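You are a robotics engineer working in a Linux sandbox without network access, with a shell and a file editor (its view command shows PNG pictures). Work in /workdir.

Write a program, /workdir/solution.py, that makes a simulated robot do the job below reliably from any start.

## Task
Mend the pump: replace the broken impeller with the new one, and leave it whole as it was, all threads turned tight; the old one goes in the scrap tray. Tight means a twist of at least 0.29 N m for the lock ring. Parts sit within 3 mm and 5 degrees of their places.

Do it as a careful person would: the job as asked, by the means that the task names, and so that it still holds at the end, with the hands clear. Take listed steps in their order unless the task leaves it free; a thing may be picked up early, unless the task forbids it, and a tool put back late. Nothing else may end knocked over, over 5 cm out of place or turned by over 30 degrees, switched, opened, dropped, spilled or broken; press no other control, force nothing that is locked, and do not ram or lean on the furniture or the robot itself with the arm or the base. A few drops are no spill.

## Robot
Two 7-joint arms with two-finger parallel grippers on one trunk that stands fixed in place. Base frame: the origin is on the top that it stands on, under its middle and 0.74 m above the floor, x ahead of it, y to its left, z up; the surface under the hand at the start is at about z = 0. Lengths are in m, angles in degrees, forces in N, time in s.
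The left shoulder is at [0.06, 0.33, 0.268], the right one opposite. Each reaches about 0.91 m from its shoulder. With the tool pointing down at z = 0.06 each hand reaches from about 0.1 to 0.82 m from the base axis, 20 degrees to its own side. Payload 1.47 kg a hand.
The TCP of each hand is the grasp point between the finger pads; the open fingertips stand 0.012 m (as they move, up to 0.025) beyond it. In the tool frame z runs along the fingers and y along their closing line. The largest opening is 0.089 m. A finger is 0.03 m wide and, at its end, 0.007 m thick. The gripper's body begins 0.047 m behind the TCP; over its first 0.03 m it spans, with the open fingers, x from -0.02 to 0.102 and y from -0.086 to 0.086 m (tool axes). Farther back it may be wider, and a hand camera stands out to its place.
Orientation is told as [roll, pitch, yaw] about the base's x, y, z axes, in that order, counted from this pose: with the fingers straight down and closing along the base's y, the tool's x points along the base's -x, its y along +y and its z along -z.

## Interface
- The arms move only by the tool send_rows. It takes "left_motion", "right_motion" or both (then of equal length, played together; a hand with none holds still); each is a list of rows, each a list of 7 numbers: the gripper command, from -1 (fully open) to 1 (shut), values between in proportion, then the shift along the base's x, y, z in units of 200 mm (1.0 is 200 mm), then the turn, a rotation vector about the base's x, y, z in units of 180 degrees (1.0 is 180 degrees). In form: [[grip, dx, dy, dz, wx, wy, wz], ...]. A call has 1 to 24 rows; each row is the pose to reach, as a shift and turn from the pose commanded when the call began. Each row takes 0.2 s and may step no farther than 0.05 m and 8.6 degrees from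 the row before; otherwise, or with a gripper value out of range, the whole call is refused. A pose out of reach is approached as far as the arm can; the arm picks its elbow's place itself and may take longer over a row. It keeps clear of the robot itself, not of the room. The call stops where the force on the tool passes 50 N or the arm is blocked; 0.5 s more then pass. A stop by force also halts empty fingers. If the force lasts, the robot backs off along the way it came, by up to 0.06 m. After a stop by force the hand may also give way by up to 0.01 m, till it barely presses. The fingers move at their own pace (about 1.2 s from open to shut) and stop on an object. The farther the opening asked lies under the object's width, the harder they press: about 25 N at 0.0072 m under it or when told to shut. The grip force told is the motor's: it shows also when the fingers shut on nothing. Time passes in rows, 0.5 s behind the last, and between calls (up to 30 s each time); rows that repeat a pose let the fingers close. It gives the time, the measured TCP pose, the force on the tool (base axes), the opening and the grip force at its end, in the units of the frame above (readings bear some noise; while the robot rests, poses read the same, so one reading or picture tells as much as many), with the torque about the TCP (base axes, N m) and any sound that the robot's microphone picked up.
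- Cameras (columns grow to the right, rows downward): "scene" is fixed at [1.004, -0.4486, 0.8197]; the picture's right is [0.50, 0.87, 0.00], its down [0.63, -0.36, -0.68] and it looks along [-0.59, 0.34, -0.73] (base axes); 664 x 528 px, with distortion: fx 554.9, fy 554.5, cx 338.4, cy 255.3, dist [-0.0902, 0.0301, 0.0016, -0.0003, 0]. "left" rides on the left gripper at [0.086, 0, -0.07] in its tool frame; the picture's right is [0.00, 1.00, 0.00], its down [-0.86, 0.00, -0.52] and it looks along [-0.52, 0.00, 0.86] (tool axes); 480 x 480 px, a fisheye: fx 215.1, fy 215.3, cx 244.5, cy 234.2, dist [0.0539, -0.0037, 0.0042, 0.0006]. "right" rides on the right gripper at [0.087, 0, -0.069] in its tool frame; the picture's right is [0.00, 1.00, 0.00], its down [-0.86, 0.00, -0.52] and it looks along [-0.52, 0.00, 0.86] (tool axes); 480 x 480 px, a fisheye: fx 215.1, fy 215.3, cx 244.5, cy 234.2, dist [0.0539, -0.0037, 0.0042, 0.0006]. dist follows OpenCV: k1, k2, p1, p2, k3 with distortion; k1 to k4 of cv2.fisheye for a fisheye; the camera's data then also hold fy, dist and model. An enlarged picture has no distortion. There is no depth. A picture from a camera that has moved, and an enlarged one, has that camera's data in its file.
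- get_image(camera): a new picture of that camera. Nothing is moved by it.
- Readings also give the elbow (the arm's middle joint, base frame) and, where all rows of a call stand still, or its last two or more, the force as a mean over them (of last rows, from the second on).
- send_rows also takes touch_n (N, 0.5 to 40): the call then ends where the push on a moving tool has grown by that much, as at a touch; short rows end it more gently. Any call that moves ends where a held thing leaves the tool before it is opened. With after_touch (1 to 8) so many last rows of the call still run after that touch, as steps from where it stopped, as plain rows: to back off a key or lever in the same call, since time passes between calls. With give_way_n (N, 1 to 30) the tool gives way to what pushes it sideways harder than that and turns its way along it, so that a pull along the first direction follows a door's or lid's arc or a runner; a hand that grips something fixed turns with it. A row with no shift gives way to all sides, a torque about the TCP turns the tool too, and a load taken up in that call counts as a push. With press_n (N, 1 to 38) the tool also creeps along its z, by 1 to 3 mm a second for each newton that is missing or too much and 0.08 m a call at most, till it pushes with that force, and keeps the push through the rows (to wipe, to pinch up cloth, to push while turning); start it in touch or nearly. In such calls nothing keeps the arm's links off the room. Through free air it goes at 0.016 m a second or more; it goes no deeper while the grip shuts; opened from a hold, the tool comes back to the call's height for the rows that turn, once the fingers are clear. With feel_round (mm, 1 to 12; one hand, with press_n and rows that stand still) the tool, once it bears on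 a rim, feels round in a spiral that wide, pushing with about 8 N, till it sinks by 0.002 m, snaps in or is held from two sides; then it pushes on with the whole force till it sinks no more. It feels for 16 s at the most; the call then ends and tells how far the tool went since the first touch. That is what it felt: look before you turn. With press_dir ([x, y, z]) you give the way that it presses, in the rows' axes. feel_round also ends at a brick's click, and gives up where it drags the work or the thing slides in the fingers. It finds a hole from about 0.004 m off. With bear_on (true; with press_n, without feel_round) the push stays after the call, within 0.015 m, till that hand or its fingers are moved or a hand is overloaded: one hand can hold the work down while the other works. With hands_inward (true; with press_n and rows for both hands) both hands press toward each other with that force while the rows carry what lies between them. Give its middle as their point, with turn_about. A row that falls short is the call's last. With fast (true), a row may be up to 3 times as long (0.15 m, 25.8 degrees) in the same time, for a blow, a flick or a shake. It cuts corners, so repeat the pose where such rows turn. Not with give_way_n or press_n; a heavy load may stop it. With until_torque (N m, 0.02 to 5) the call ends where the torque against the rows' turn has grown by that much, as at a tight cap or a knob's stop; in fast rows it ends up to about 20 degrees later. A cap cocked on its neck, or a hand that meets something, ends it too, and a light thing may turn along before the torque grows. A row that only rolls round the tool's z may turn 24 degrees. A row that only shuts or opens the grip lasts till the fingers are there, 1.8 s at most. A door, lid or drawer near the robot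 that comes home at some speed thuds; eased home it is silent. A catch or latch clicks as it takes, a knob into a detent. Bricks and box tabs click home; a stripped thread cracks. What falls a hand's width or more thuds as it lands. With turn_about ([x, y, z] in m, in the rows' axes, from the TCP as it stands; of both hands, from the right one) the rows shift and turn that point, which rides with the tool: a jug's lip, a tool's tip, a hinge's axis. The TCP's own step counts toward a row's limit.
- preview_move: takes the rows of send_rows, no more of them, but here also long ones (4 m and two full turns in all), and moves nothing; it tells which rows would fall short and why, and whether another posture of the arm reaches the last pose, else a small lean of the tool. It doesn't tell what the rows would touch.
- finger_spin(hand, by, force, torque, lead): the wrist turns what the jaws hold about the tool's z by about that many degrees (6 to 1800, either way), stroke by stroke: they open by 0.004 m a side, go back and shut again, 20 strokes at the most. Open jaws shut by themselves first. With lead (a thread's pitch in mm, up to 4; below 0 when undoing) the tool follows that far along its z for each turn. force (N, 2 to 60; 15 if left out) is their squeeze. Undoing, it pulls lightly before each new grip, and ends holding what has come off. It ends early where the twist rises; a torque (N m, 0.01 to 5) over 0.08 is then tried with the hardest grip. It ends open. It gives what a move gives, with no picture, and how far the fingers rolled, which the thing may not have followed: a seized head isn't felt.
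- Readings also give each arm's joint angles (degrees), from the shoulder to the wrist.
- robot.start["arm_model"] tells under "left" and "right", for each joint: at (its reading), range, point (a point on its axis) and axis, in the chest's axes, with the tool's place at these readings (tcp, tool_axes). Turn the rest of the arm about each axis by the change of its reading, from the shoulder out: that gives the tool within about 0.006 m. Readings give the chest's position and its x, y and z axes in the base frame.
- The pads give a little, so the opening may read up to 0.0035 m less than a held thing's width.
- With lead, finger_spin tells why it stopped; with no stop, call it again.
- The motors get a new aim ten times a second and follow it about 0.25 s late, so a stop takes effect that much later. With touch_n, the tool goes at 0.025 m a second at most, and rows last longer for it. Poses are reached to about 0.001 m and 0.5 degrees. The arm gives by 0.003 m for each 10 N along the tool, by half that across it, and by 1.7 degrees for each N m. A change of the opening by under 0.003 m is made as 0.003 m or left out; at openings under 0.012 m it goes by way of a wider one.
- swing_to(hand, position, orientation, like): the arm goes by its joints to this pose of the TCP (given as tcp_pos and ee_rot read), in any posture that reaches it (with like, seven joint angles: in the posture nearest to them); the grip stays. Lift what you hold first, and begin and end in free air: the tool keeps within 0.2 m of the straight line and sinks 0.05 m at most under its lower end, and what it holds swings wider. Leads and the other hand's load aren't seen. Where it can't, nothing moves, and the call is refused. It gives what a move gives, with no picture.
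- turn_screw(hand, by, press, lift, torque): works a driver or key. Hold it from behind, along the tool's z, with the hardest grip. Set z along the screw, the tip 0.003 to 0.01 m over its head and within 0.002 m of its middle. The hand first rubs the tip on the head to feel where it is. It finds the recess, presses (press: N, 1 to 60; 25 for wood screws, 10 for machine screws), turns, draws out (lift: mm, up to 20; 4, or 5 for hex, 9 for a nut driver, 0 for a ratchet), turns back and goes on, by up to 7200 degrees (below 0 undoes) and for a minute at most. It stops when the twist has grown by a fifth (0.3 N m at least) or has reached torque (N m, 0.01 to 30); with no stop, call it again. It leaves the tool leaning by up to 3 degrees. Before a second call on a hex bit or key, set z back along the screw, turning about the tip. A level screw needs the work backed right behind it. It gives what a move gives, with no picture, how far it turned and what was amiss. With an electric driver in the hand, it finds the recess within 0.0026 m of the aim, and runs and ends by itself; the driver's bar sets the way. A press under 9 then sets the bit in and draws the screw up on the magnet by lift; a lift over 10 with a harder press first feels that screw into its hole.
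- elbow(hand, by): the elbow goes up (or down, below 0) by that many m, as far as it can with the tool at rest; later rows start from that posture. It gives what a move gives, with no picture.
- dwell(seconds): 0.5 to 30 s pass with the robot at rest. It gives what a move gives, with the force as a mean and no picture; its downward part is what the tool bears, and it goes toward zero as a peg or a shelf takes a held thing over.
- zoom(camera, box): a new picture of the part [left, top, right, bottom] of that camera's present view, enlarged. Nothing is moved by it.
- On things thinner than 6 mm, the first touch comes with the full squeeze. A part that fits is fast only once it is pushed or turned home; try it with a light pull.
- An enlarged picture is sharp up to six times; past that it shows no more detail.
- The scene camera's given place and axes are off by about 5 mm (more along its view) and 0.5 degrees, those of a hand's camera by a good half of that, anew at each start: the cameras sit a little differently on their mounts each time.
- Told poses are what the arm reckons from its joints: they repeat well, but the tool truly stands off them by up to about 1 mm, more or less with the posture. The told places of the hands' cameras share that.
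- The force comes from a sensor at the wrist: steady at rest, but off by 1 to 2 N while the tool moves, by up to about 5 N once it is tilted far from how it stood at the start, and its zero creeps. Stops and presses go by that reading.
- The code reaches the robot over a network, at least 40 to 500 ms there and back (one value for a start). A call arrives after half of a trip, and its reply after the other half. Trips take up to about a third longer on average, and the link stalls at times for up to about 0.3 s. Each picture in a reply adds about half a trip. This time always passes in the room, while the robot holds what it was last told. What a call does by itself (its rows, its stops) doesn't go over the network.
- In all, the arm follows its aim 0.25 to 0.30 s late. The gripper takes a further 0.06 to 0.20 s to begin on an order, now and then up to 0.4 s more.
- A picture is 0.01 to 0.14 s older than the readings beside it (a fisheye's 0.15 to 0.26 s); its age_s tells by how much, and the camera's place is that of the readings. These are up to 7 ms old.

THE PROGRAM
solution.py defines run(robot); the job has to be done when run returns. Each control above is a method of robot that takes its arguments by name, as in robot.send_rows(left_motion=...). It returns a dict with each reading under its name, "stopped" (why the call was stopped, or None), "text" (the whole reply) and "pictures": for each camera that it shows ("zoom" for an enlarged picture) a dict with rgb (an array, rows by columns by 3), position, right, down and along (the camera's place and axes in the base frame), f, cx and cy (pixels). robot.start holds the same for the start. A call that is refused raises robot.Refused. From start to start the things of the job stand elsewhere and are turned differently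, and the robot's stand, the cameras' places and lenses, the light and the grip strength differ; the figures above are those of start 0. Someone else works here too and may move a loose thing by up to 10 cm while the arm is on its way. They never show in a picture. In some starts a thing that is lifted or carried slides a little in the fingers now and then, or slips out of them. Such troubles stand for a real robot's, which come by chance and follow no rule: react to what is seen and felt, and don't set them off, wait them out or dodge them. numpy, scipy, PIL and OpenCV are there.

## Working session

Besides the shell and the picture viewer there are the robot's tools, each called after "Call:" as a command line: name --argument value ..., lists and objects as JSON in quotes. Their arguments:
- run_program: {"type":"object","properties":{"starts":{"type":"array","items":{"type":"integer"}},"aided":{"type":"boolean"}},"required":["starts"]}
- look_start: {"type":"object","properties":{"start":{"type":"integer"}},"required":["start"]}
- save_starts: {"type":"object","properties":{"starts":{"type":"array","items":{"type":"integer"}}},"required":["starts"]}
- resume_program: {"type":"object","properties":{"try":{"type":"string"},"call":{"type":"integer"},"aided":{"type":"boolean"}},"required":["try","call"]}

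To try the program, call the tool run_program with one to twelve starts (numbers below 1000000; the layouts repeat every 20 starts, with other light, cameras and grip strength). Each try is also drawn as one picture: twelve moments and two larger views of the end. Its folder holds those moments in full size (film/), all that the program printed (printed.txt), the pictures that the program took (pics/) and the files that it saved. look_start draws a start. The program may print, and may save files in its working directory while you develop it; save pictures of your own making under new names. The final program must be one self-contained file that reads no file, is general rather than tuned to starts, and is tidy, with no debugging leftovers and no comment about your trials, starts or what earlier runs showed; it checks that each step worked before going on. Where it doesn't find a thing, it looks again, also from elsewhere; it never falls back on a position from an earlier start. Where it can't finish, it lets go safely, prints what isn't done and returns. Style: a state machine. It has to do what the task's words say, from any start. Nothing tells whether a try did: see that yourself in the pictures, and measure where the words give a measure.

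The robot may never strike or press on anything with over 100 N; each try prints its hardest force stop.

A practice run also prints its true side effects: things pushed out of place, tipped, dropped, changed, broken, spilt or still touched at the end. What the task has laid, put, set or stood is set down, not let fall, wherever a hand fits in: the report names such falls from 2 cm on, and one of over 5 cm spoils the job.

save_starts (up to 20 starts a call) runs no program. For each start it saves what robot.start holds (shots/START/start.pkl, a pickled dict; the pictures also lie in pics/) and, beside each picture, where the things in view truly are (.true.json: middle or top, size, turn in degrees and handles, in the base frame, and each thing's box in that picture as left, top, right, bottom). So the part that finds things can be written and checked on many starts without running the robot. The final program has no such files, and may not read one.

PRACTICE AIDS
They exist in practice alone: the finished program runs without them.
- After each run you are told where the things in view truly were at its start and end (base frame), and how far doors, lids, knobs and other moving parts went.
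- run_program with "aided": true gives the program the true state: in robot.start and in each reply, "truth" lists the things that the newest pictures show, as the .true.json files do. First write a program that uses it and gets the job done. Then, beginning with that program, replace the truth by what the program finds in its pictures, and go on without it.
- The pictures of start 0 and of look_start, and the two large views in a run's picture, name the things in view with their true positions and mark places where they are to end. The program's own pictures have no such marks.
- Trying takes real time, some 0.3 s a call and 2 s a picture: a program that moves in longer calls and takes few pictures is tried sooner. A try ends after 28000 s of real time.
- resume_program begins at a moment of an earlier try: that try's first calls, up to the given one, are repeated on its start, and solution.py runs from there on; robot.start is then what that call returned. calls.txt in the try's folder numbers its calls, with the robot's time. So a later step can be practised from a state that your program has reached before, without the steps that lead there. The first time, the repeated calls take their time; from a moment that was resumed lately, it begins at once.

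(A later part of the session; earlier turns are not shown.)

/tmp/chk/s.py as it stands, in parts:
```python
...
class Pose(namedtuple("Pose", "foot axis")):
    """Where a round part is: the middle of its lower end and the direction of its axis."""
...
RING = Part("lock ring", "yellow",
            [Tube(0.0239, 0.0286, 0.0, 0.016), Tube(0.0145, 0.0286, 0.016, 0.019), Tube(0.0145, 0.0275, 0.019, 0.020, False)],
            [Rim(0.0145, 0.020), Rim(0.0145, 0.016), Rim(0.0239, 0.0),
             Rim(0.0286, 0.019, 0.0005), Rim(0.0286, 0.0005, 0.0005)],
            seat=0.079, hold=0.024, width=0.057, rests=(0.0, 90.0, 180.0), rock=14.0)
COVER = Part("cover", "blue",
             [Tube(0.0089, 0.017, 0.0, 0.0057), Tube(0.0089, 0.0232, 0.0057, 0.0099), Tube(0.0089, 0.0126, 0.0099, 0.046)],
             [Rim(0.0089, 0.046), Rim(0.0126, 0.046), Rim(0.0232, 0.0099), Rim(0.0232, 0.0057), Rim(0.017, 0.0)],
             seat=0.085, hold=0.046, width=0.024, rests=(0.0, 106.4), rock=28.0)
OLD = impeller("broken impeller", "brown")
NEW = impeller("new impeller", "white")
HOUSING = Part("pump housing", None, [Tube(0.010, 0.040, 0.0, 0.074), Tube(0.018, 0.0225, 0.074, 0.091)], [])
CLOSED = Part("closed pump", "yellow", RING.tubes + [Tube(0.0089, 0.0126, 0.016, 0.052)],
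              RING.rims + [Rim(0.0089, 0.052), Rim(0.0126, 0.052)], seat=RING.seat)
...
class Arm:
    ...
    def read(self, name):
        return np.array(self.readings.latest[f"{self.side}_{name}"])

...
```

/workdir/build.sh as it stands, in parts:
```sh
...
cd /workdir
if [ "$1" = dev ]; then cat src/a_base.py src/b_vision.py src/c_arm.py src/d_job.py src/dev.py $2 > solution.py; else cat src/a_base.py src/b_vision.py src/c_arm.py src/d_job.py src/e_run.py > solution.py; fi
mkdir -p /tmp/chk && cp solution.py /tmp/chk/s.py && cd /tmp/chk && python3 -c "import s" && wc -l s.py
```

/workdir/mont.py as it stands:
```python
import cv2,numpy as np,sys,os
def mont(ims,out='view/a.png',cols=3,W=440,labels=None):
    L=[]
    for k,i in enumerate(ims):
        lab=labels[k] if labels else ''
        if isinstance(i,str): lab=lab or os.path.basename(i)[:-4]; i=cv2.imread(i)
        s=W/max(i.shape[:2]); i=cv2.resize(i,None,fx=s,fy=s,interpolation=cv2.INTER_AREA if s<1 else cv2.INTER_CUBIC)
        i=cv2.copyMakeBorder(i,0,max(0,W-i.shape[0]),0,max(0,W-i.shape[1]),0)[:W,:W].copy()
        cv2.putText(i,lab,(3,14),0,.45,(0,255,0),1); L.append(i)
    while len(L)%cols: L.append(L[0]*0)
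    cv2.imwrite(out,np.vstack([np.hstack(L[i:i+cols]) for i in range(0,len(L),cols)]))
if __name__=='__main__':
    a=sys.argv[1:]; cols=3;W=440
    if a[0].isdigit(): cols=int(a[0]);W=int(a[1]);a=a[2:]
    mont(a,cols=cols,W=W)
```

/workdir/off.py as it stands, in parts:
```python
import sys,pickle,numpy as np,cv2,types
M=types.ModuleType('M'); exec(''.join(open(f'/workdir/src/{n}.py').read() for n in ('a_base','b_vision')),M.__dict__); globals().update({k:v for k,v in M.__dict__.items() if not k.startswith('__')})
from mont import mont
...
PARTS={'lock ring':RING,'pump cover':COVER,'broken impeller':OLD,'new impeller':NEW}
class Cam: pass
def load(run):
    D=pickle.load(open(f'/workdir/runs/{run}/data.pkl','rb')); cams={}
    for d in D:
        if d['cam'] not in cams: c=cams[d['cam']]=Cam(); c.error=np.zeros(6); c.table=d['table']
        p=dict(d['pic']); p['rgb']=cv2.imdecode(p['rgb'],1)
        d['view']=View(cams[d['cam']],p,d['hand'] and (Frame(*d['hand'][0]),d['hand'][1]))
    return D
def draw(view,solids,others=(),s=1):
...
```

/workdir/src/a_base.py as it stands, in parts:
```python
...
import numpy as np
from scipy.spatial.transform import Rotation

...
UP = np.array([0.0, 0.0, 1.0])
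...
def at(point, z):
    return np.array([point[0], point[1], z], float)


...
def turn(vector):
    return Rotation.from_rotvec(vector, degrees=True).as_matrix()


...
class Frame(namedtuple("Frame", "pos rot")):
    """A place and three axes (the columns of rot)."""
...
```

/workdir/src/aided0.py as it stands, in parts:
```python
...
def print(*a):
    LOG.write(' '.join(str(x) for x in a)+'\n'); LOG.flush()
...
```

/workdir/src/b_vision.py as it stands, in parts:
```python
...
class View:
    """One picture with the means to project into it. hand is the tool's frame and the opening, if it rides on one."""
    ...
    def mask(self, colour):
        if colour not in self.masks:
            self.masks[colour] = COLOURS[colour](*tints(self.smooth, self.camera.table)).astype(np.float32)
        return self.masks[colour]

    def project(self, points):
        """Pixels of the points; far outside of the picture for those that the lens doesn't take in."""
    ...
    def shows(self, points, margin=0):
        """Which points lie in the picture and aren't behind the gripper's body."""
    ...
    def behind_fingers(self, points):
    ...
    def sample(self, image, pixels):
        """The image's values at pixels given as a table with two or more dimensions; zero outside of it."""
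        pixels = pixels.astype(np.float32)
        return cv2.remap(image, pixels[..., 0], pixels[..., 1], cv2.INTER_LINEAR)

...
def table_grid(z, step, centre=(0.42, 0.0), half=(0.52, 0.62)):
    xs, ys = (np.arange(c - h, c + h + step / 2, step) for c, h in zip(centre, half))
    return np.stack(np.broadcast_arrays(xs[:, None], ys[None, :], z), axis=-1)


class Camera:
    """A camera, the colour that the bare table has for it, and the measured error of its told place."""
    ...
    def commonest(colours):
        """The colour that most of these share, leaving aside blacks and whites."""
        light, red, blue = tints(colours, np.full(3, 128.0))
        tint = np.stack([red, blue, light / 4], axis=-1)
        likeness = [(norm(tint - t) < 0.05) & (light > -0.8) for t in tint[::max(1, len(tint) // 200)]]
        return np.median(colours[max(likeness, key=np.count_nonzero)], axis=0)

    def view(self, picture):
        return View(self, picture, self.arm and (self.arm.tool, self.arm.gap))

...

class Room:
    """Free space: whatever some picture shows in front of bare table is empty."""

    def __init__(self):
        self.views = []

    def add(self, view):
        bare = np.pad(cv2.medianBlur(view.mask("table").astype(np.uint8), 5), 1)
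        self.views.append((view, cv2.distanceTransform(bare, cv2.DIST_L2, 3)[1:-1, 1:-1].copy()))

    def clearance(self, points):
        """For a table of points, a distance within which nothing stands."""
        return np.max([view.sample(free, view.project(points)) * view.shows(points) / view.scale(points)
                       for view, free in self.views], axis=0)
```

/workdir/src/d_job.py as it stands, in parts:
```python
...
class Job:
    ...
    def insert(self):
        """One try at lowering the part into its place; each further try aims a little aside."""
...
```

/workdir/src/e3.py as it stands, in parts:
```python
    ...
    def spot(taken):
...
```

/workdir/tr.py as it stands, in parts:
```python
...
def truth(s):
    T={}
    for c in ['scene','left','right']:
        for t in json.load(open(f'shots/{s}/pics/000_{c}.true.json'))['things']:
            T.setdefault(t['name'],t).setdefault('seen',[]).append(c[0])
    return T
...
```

```bash
cd /workdir && python3 - <<'EOF'
p='src/b_vision.py'; s=open(p).read()
s=s[:s.index("class Room:")]+'''class Room:
    """A map of how high things may stand. What a picture shows in front of bare table is empty, as is all above it."""

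    STEP, LEVELS = 0.008, 50

    def __init__(self):
        self.ground = table_grid(0.0, self.STEP)
        self.top = np.full(self.ground.shape[:2], self.LEVELS)
        self.distances = None

    def add(self, view):
        bare = cv2.erode(cv2.medianBlur(view.mask("table").astype(np.uint8), 5), np.ones((3, 3), np.uint8))
        for level in range(self.LEVELS * 2 // 3):
            grid = self.ground + UP * level * self.STEP
            empty = (view.sample(bare, view.project(grid)) > 0) & view.shows(grid)
            self.top[empty] = np.minimum(self.top[empty], level)
        self.distances = None

    def clearance(self, points):
        """How far the points are from anything that may stand on the table; below zero inside of it."""
        if self.distances is None:
            filled = np.arange(self.LEVELS) < ndimage.grey_closing(self.top, size=3)[..., None]
            self.distances = (ndimage.distance_transform_edt(~filled) - ndimage.distance_transform_edt(filled)) * self.STEP
        cells = np.moveaxis(points - self.ground[0, 0], -1, 0) / self.STEP
        return ndimage.map_coordinates(self.distances, cells, order=1, mode="nearest")
'''
open(p,'w').write(s)
p='src/a_base.py'; s=open(p).read()
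s=s.replace("from scipy.spatial.transform","from scipy import ndimage\nfrom scipy.spatial.transform")
open(p,'w').write(s)
EOF
cat > /tmp/t5.py <<'EOF'
import sys; sys.path.insert(0,'/workdir')
import os; os.chdir('/workdir')
from off import *
import glob, json, time, tr
def views(run, upto):
    D=pickle.load(open(f'runs/{run}/data.pkl','rb')); out=[]
    main=D[-1]['cam']
    for f in sorted(glob.glob(f'runs/{run}/pics/*.png')):
        b=os.path.basename(f); n=int(b[:3]); cam=b[4:-4]
        if cam not in('left','right') or n>upto: continue
        p=json.load(open(f[:-4]+'.json')); p['rgb']=cv2.imread(f)[...,::-1]
        c=Cam(); c.error=np.zeros(6)
        v=View(c,p,None)
        mount=np.array([[0,1,0],[-.86,0,-.52],[-.52,0,.86]]).T
        rot=v.told.rot@mount.T; v.hand=(Frame(v.told.pos-rot@[.086,0,-.07],rot),.05)
        if n==0:
            g=table_grid(0.0, 0.006, (0.35, 0.0), (0.25, 0.35)); T[cam]=Camera.commonest(v.sample(v.smooth,v.project(g))[v.shows(g)])
        c.table=T[cam]; out.append(v)
    return out
ims=[]
for run,upto in [a.split(':') for a in sys.argv[1:]]:
    T={}; R=Room(); t=time.time(); V=views(run,int(upto))
    for v in V: R.add(v)
    t1=time.time(); R.clearance(np.zeros((1,3))); print(run,len(V),t1-t,time.time()-t1)
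    top=ndimage.grey_closing(R.top,size=3)
    im=cv2.applyColorMap((np.minimum(top,40)*255/40).astype(np.uint8),cv2.COLORMAP_JET); im[top==0]=255
    im=cv2.resize(im,None,fx=3,fy=3,interpolation=cv2.INTER_NEAREST)
    l=tr.truth(int(run.split('start')[1])%20).get('leaflet')
    if l:
        r=turn(UP*l['yaw']); c=[at(l['centre'],0)+r@[sx*.21,sy*.0965,0] for sx,sy in((1,1),(1,-1),(-1,-1),(-1,1))]
        cv2.polylines(im,[np.array([((q-R.ground[0,0])/R.STEP*3)[[1,0]] for q in c]).astype(np.int32)],True,(0,255,0),1)
    im=im[::-1,::-1].copy(); cv2.putText(im,f'{run} {len(V)}',(5,15),0,.5,(255,255,255),1); ims.append(im)
while len(ims)%3: ims.append(ims[0]*0)
cv2.imwrite('view/a.png',np.vstack([np.hstack(ims[k:k+3]) for k in range(0,len(ims),3)]))
EOF
python3 /tmp/t5.py 022_start8:60 022_start8:345 022_start5:60 022_start10:999 022_start16:60 022_start16:999 022_start9:60 022_start9:999 021_start15:999
```

```text
022_start8 8 0.6139492988586426 0.14493227005004883
022_start8 19 1.3198952674865723 0.12085700035095215
022_start5 7 0.5671324729919434 0.12758994102478027
022_start10 21 1.4771485328674316 0.1365654468536377
022_start16 7 0.5548653602600098 0.0921781063079834
022_start16 23 1.629807949066162 0.10263824462890625
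022_start9 7 0.5545225143432617 0.10431766510009766
022_start9 20 1.4051849842071533 0.10182881355285645
021_start15 20 1.3854613304138184 0.10797858238220215
```

View /workdir/view/a.png

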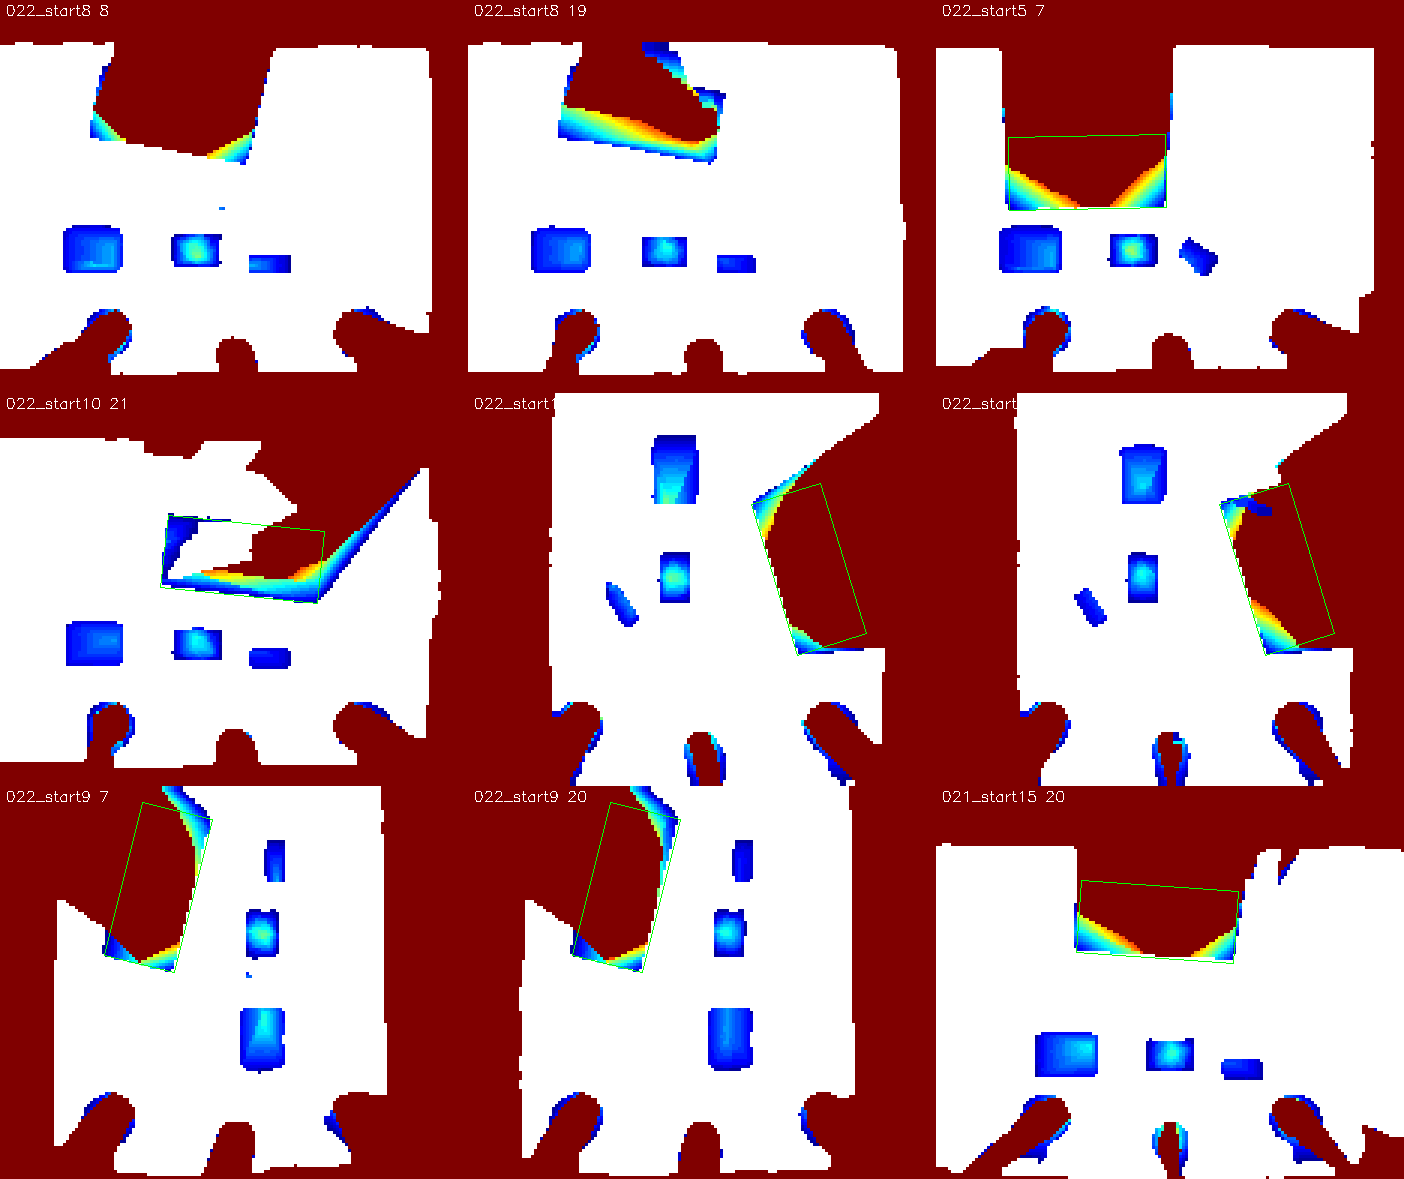

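```bash
cd /workdir && python3 - <<'EOF'
p='src/b_vision.py'; s=open(p).read()
s=s[:s.index("class Room:")]+'''class Room:
    """A map of how high things may stand, in levels over a grid on the table.

    What a picture shows in front of bare table is empty, and so is all above it. But where many
    pictures show no such gap, something tall may hang over the spot.
    """

    STEP, LEVELS = 0.008, 50

    def __init__(self):
        self.ground = table_grid(0.0, self.STEP)
        self.lowest_gap = np.full(self.ground.shape[:2], self.LEVELS)
        self.doubt = np.zeros(self.ground.shape[:2])
        self.distances = None

    def add(self, view):
        bare = cv2.erode(cv2.medianBlur(view.mask("table").astype(np.uint8), 3), np.ones((3, 3), np.uint8))
        gap = np.full_like(self.lowest_gap, self.LEVELS)
        for level in reversed(range(self.LEVELS * 2 // 3)):
            grid = self.ground + UP * level * self.STEP
            gap[(view.sample(bare, view.project(grid)) > 0) & view.shows(grid)] = level
        shown = view.shows(self.ground)
        shown[shown] = ~view.behind_fingers(self.ground[shown])
        self.doubt += shown * np.where(gap == self.LEVELS, 2, -1)
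        self.lowest_gap = np.minimum(self.lowest_gap, gap)
        self.distances = None

    @property
    def top(self):
        tall = ndimage.binary_opening(self.doubt > 0, iterations=6)
        return ndimage.grey_closing(np.where(tall, self.LEVELS, self.lowest_gap), size=3)

    def clearance(self, points):
        """How far the points are from anything that may stand on the table; below zero inside of it."""
        if self.distances is None:
            filled = np.arange(self.LEVELS) < self.top[..., None]
            self.distances = ndimage.distance_transform_edt(~filled) - ndimage.distance_transform_edt(filled)
        cells = np.moveaxis(points - self.ground[0, 0], -1, 0) / self.STEP
        return self.STEP * ndimage.map_coordinates(self.distances, cells, order=1, mode="nearest")
'''
open(p,'w').write(s)
EOF
sed -i 's/top=ndimage.grey_closing(R.top,size=3)/top=R.top/' /tmp/t5.py
python3 /tmp/t5.py 022_start8:60 022_start8:345 022_start10:60 022_start10:999 022_start16:60 022_start16:999 022_start6:999 022_start5:999 021_start17:999 021_start7:999 021_start0:999 022_start2:999 >/dev/null; python3 -c "
import cv2; a=cv2.imread('view/a.png'); cv2.imwrite('view/a.png',cv2.resize(a,None,fx=.75,fy=.75,interpolation=cv2.INTER_AREA))"
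```

```text
(no output)
```

View /workdir/view/a.png

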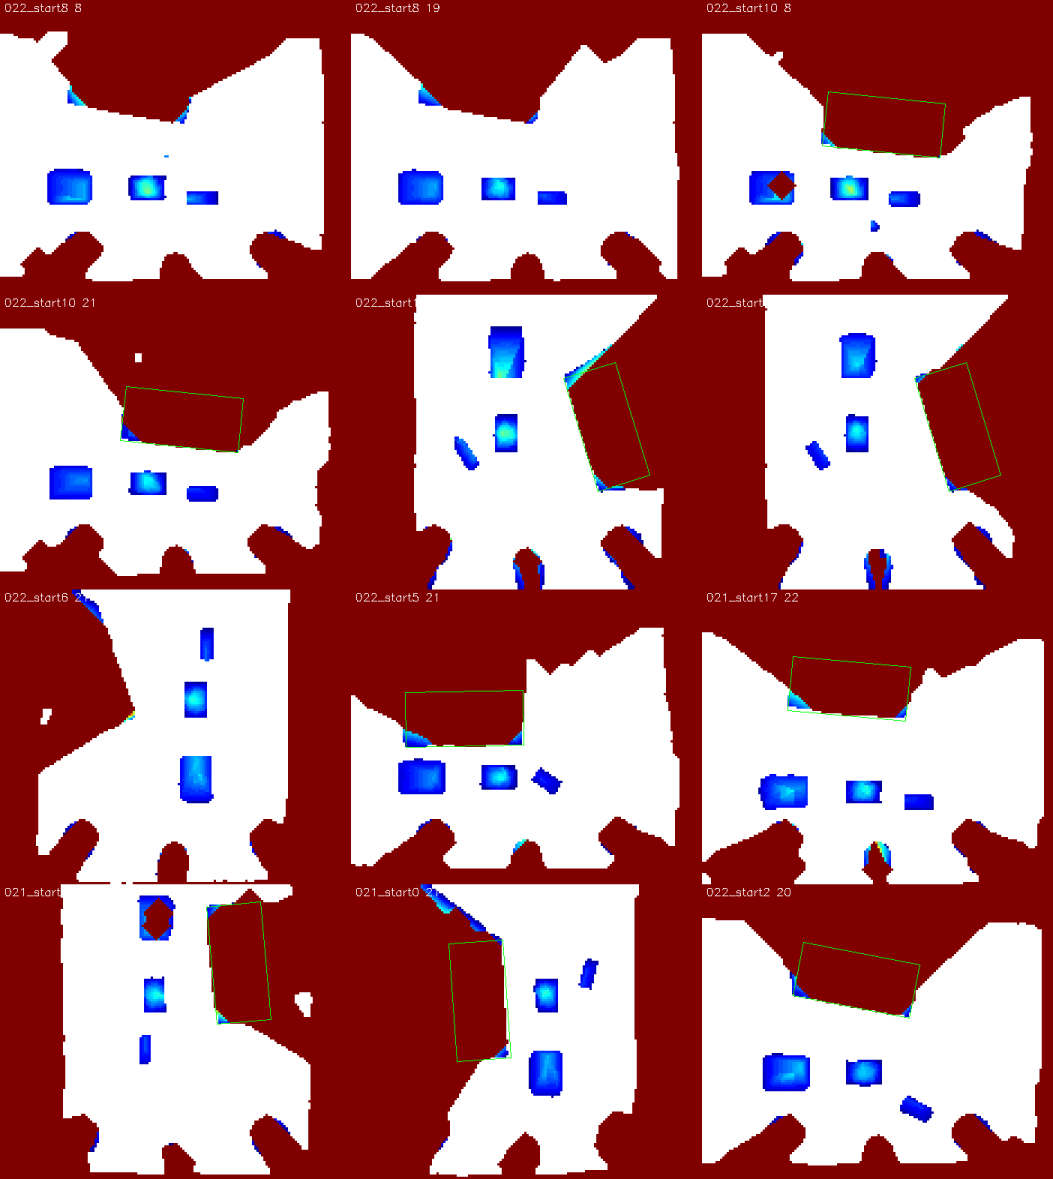

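```bash
cd /workdir && cat > dv.py <<'EOF'
"""python3 dv.py run i j k : draw the logged fits"""
import sys; sys.path.insert(0,'/workdir')
from off import *
def loadj(run):
    D=pickle.load(open(f'/workdir/runs/{run}/data.pkl','rb'))
    for d in D:
        c=Cam(); c.error=d['error']; c.table=d['table']
        p=dict(d['pic']); p['rgb']=cv2.imdecode(p['rgb'],1)[...,::-1]
        d['view']=View(c,p,d['hand'] and (Frame(*d['hand'][0]),d['hand'][1]))
        d['part']=CLOSED if d['closed'] else PARTS[d['name']]
        d['solids']=[({p.name:p for p in (RING,COVER,OLD,NEW,HOUSING,CLOSED)}[n],Pose(*q)) for n,q in d['others']]
    return D
if __name__=='__main__':
    ims=[]; run=None
    for a in sys.argv[1:]:
        if 'start' in a: D=loadj(a); continue
        d=D[int(a)]; pose,sc=max(d['fits'],key=lambda f:f[1])
        im=draw(d['view'],[(d['part'],pose and Pose(*pose))],d['solids']); im=cv2.resize(im,(400,400),interpolation=cv2.INTER_AREA)
        cv2.putText(im,f"{a} {d['name']} {sc:.2f}",(5,18),0,.55,(0,0,255),2); ims.append(im)
    n=min(4,len(ims))
    while len(ims)%n: ims.append(ims[0]*0)
    cv2.imwrite('/workdir/view/a.png',np.vstack([np.hstack(ims[k:k+n]) for k in range(0,len(ims),n)]))
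EOF
python3 dv.py 022_start8 31 32 37 42; grep -v "preview\|foot\|Tz\|measure_grip" runs/022_start6/log.txt | awk '/RECOVER/,/LOCATE \[3\]/' | cut -c1-150| sed 's/"stopped in row.*//'
```

```text
 318.6 RECOVER [4] right tcp [424.8 -74.1 190.1] tw 34 gap 0.0 held [-0.4 -0.  78.6] ang 0.4
 321.5 BACK_OFF [4] right tcp [424.8 -74.1 190.1] tw 34 gap 0.0
 323.3 LOCATE [4] right tcp [424.8 -74.1 190. ] tw 34 gap 0.0309
    fit#19 broken impeller right n1 sc 0.21 mid [456.8 -67.7  35.1] tilt 0.8 ERR [-10.2   6.3   0.1] ttilt 0 (0.1s)
    fit#19 broken impeller right n146 sc 0.22 mid [464.4 -65.   32.6] tilt 17.1 ERR [-2.6  9.  -2.4] ttilt 0 (1.1s)
    fit#20 broken impeller right n1 sc 0.13 mid [461.3 -75.2  34.8] tilt 0.9 ERR [-5.7 -1.2 -0.2] ttilt 0 (0.1s)
    fit#20 broken impeller right n146 sc 0.79 mid [466.4 -74.2  34.1] tilt 2.0 ERR [-0.6 -0.2 -0.9] ttilt 0 (1.0s)
 333.0 GRASP [4] right tcp [424.4 -74.6 330.1] tw 0 gap 0.0309
    choose_grip right (120, 0)
    fit#21 broken impeller right n1 sc 0.74 mid [466.6 -74.4  34.3] tilt 0.2 ERR [-0.4 -0.4 -0.7] ttilt 0 (0.1s)
    fit#22 broken impeller right n1 sc 0.82 mid [466.8 -74.3  34.6] tilt 0.2 ERR [-0.2 -0.3 -0.4] ttilt 0 (0.1s)
 361.1 LIFT [4] right tcp [466.7 -74.4  75.9] tw 120 gap 0.012
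 366.7 INSPECT [4] right tcp [466.2 -74.2 190. ] tw 120 gap 0.012 held [ 0.1  0.2 75.8] ang 0.2
    fit#23 broken impeller right n1 sc 0.89 mid [466.  -74.3 146.8] tilt 0.5 ERR [-1.   0.7 -0.2] ttilt 0 (0.1s)
 367.8 SCRAP [4] right tcp [466.3 -74.3 189.7] tw 120 gap 0.012 held [ 0.7 -0.1 77.4] ang 0.5
    fit#24 broken impeller right n1 sc 0.87 mid [282.  -73.4  77.8] tilt 0.1 ERR [-1.  -0.4 -0.2] ttilt 0 (0.1s)
      ! 384.2 [0.2842, -0.0726, 0.0837] [0.8, -0.1, 0.2] [-0.03, 0.08, 0.0] [
 384.2 LET_GO [4] right tcp [284.2 -72.6  83.7] tw 0 gap 0.012 held [-1.  -0.8 79.5] ang 0.5
 389.5 LOCATE [4] right tcp [284.1 -73.1 190.2] tw -0 gap 0.0309
    fit#25 broken impeller right n1 sc 0.70 mid [282.1 -73.3  38. ] tilt 0.0 ERR [-0.9 -0.3 -1. ] ttilt 0 (0.1s)
 390.6 LOCATE [3] right tcp [284.1 -73.1 190. ] tw -0 gap 0.0309
```

View /workdir/view/a.png

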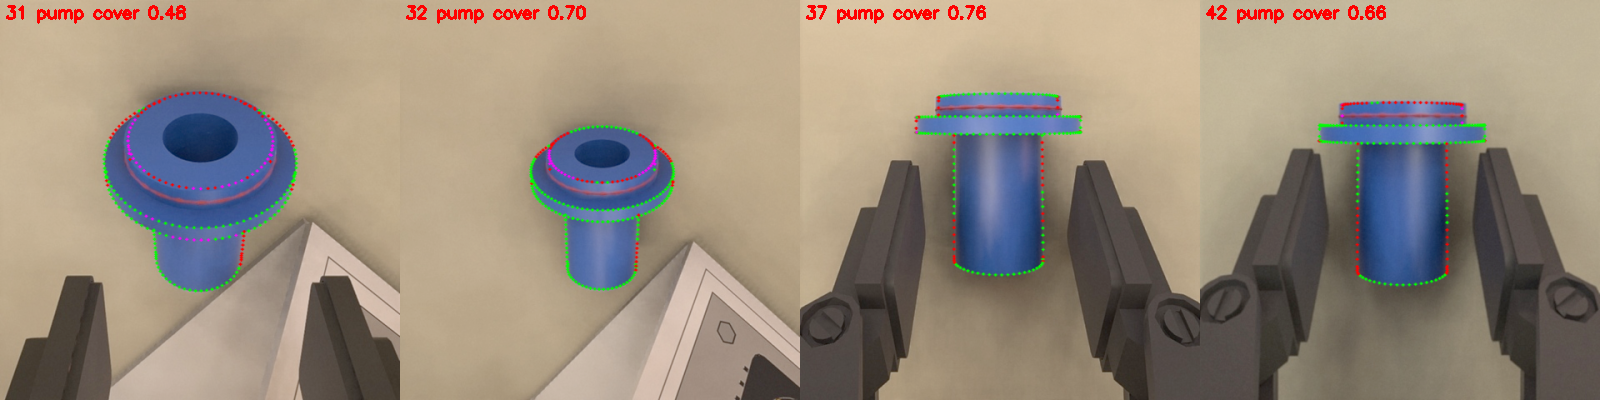

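```bash
cd /workdir && ls && cat build.sh && wc -l src/*.py && cat src/a_base.py
```

```text
build.sh
dv.py
e1.py
lib0.py
mont.py
off.py
ov.py
pics
runs
shots
solution.py
src
start0
tr.py
view
#!/bin/bash
# ./build.sh            final program;  ./build.sh dev [hookfile]  with harness
cd /workdir
if [ "$1" = dev ]; then cat src/a_base.py src/b_vision.py src/c_arm.py src/d_job.py src/dev.py $2 > solution.py; else cat src/a_base.py src/b_vision.py src/c_arm.py src/d_job.py src/e_run.py > solution.py; fi
mkdir -p /tmp/chk && cp solution.py /tmp/chk/s.py && cd /tmp/chk && python3 -c "import s" && wc -l s.py
  174 src/a_base.py
   95 src/aided0.py
  415 src/b_vision.py
  121 src/c_arm.py
   21 src/cam0.py
  670 src/d_job.py
   81 src/dev.py
   16 src/e2.py
   66 src/e3.py
    4 src/e_run.py
   98 src/motion0.py
 1761 total
"""Mend the pump: take it apart, scrap the broken impeller, fit the new one and close it tight."""
import math
from collections import Counter, namedtuple
from functools import cached_property

import cv2
import numpy as np
from scipy import ndimage
from scipy.spatial.transform import Rotation

# Lengths are in m, angles in degrees, forces in N and torques in N m.

# ---------------------------------------------------------------------------- geometry

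UP = np.array([0.0, 0.0, 1.0])
TOOL_DOWN = np.diag([-1.0, 1.0, -1.0])


def norm(vectors):
    return np.linalg.norm(vectors, axis=-1)


def unit(vectors):
    return vectors / np.maximum(norm(vectors), 1e-12)[..., None]


def at(point, z):
    return np.array([point[0], point[1], z], float)


def apart(a, b):
    """Distance as seen from above."""
    return norm((np.asarray(a) - b)[..., :2])


def wrap(angle):
    return (angle + 180.0) % 360.0 - 180.0


def heading(vector):
    return math.degrees(math.atan2(vector[1], vector[0]))


def angle_between(a, b):
    return math.degrees(math.atan2(norm(np.cross(a, b)), a @ b))


def turn(vector):
    return Rotation.from_rotvec(vector, degrees=True).as_matrix()


def turn_of(matrix):
    return Rotation.from_matrix(matrix).as_rotvec(degrees=True)


def swing(a, b):
    """The shortest turn that takes direction a to direction b."""
    return turn(unit(np.cross(a, b) + [1e-9, 0.0, 0.0]) * angle_between(a, b))


def ramp(value, zero, one):
    return np.clip((value - zero) / (one - zero), 0.0, 1.0)


class Frame(namedtuple("Frame", "pos rot")):
    """A place and three axes (the columns of rot)."""

    def local(self, points):
        return (points - self.pos) @ self.rot

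    def world(self, points):
        return self.pos + points @ self.rot.T

    def moved(self, shift):
        return Frame(self.pos + shift, self.rot)

    def at_height(self, z):
        return Frame(at(self.pos, z), self.rot)


class Pose(namedtuple("Pose", "foot axis")):
    """Where a round part is: the middle of its lower end and the direction of its axis."""

    def point(self, height):
        return self.foot + self.axis * height

    def moved(self, shift):
        return Pose(self.foot + shift, self.axis)

    def within(self, frame):
        return Pose(frame.local(self.foot), self.axis @ frame.rot)

    def out_of(self, frame):
        return Pose(frame.world(self.foot), frame.rot @ self.axis)

    @property
    def tilt(self):
        return angle_between(self.axis, UP)

    @property
    def frame(self):
        return Frame(self.foot, swing(UP, self.axis))


# ---------------------------------------------------------------------------- the parts

Tube = namedtuple("Tube", "bore radius bottom top smooth", defaults=[True])
Rim = namedtuple("Rim", "radius height slack", defaults=[0.0])


class Part:
    """A solid of revolution: a stack of tubes, and the rims that show as edges in a picture."""

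    def __init__(self, name, colour, tubes, rims, coloured_from=0.0, seat=0.0, hold=0.0, width=0.0,
                 rests=(0.0,), rock=0.0):
        self.name, self.colour, self.tubes, self.rims = name, colour, tubes, rims
        self.height = max(tube.top for tube in tubes)
        self.radius = max(tube.radius for tube in tubes)
        self.coloured = [tube for tube in tubes if tube.bottom >= coloured_from]
        self.seat = seat      # height of its foot in the pump
        self.hold = hold      # height of the TCP over its foot in a good grip
        self.width = width    # opening of the fingers in that grip
        self.rests = rests    # tilts at which it stays put on a table
        self.rock = rock      # how far off such a tilt it still rocks into it

    def middle(self, pose):
        return pose.point(self.height / 2)

    def lowest(self, pose):
        level = math.hypot(*pose.axis[:2])
        return min(pose.point(h)[2] - tube.radius * level for tube in self.tubes for h in (tube.bottom, tube.top))

    def highest(self, pose):
        return -self.lowest(Pose(-pose.foot, -pose.axis))

    def contains(self, pose, points):
        height = (points - pose.foot) @ pose.axis
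        radius = norm(points - pose.foot - height[..., None] * pose.axis)
        skin = 0.0003
        return np.any([(radius >= t.bore + skin * (t.bore > 0)) & (radius < t.radius - skin)
                       & (height > t.bottom) & (height < t.top) for t in self.tubes], axis=0)

    def resting(self, point, floor, tilt=0.0, bearing=0.0):
        """The pose in which it rests on a floor of that height with its middle over the point."""
        axis = turn(UP * bearing) @ turn([0.0, tilt, 0.0]) @ UP
        pose = Pose(at(point, 0.0) - axis * self.height / 2, axis)
        return pose.moved(UP * (floor - self.lowest(pose)))


def impeller(name, colour):
    """A dark rotor, a disc with vanes and a stem with a chamfered end."""
    tubes = [Tube(0.0, 0.008, 0.0, 0.001, False), Tube(0.0, 0.00905, 0.001, 0.0336),
             Tube(0.0, 0.0166, 0.0336, 0.0357), Tube(0.0, 0.013, 0.0357, 0.043, False),
             Tube(0.0, 0.00605, 0.043, 0.0679), Tube(0.0, 0.005, 0.0679, 0.069, False)]
    rims = [Rim(0.00905, 0.001), Rim(0.0166, 0.0336), Rim(0.0166, 0.0357), Rim(0.00605, 0.0679), Rim(0.00505, 0.069)]
    return Part(name, colour, tubes, rims, coloured_from=0.033, seat=0.040, hold=0.076, width=0.012,
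                rests=(0.0, 77.0), rock=7.0)


RING = Part("lock ring", "yellow",
            [Tube(0.0239, 0.0286, 0.0, 0.016), Tube(0.0145, 0.0286, 0.016, 0.019), Tube(0.0145, 0.0275, 0.019, 0.020, False)],
            [Rim(0.0145, 0.020), Rim(0.0145, 0.016), Rim(0.0239, 0.0),
             Rim(0.0286, 0.019, 0.0005), Rim(0.0286, 0.0005, 0.0005)],
            seat=0.079, hold=0.024, width=0.057, rests=(0.0, 90.0, 180.0), rock=14.0)
COVER = Part("cover", "blue",
             [Tube(0.0089, 0.017, 0.0, 0.0057), Tube(0.0089, 0.0232, 0.0057, 0.0099), Tube(0.0089, 0.0126, 0.0099, 0.046)],
             [Rim(0.0089, 0.046), Rim(0.0126, 0.046), Rim(0.0232, 0.0099), Rim(0.0232, 0.0057), Rim(0.017, 0.0)],
             seat=0.085, hold=0.046, width=0.024, rests=(0.0, 106.4), rock=28.0)
OLD = impeller("broken impeller", "brown")
NEW = impeller("new impeller", "white")
HOUSING = Part("pump housing", None, [Tube(0.010, 0.040, 0.0, 0.074), Tube(0.018, 0.0225, 0.074, 0.091)], [])
CLOSED = Part("closed pump", "yellow", RING.tubes + [Tube(0.0089, 0.0126, 0.016, 0.052)],
              RING.rims + [Rim(0.0089, 0.052), Rim(0.0126, 0.052)], seat=RING.seat)
CLOSED.coloured = RING.tubes
```

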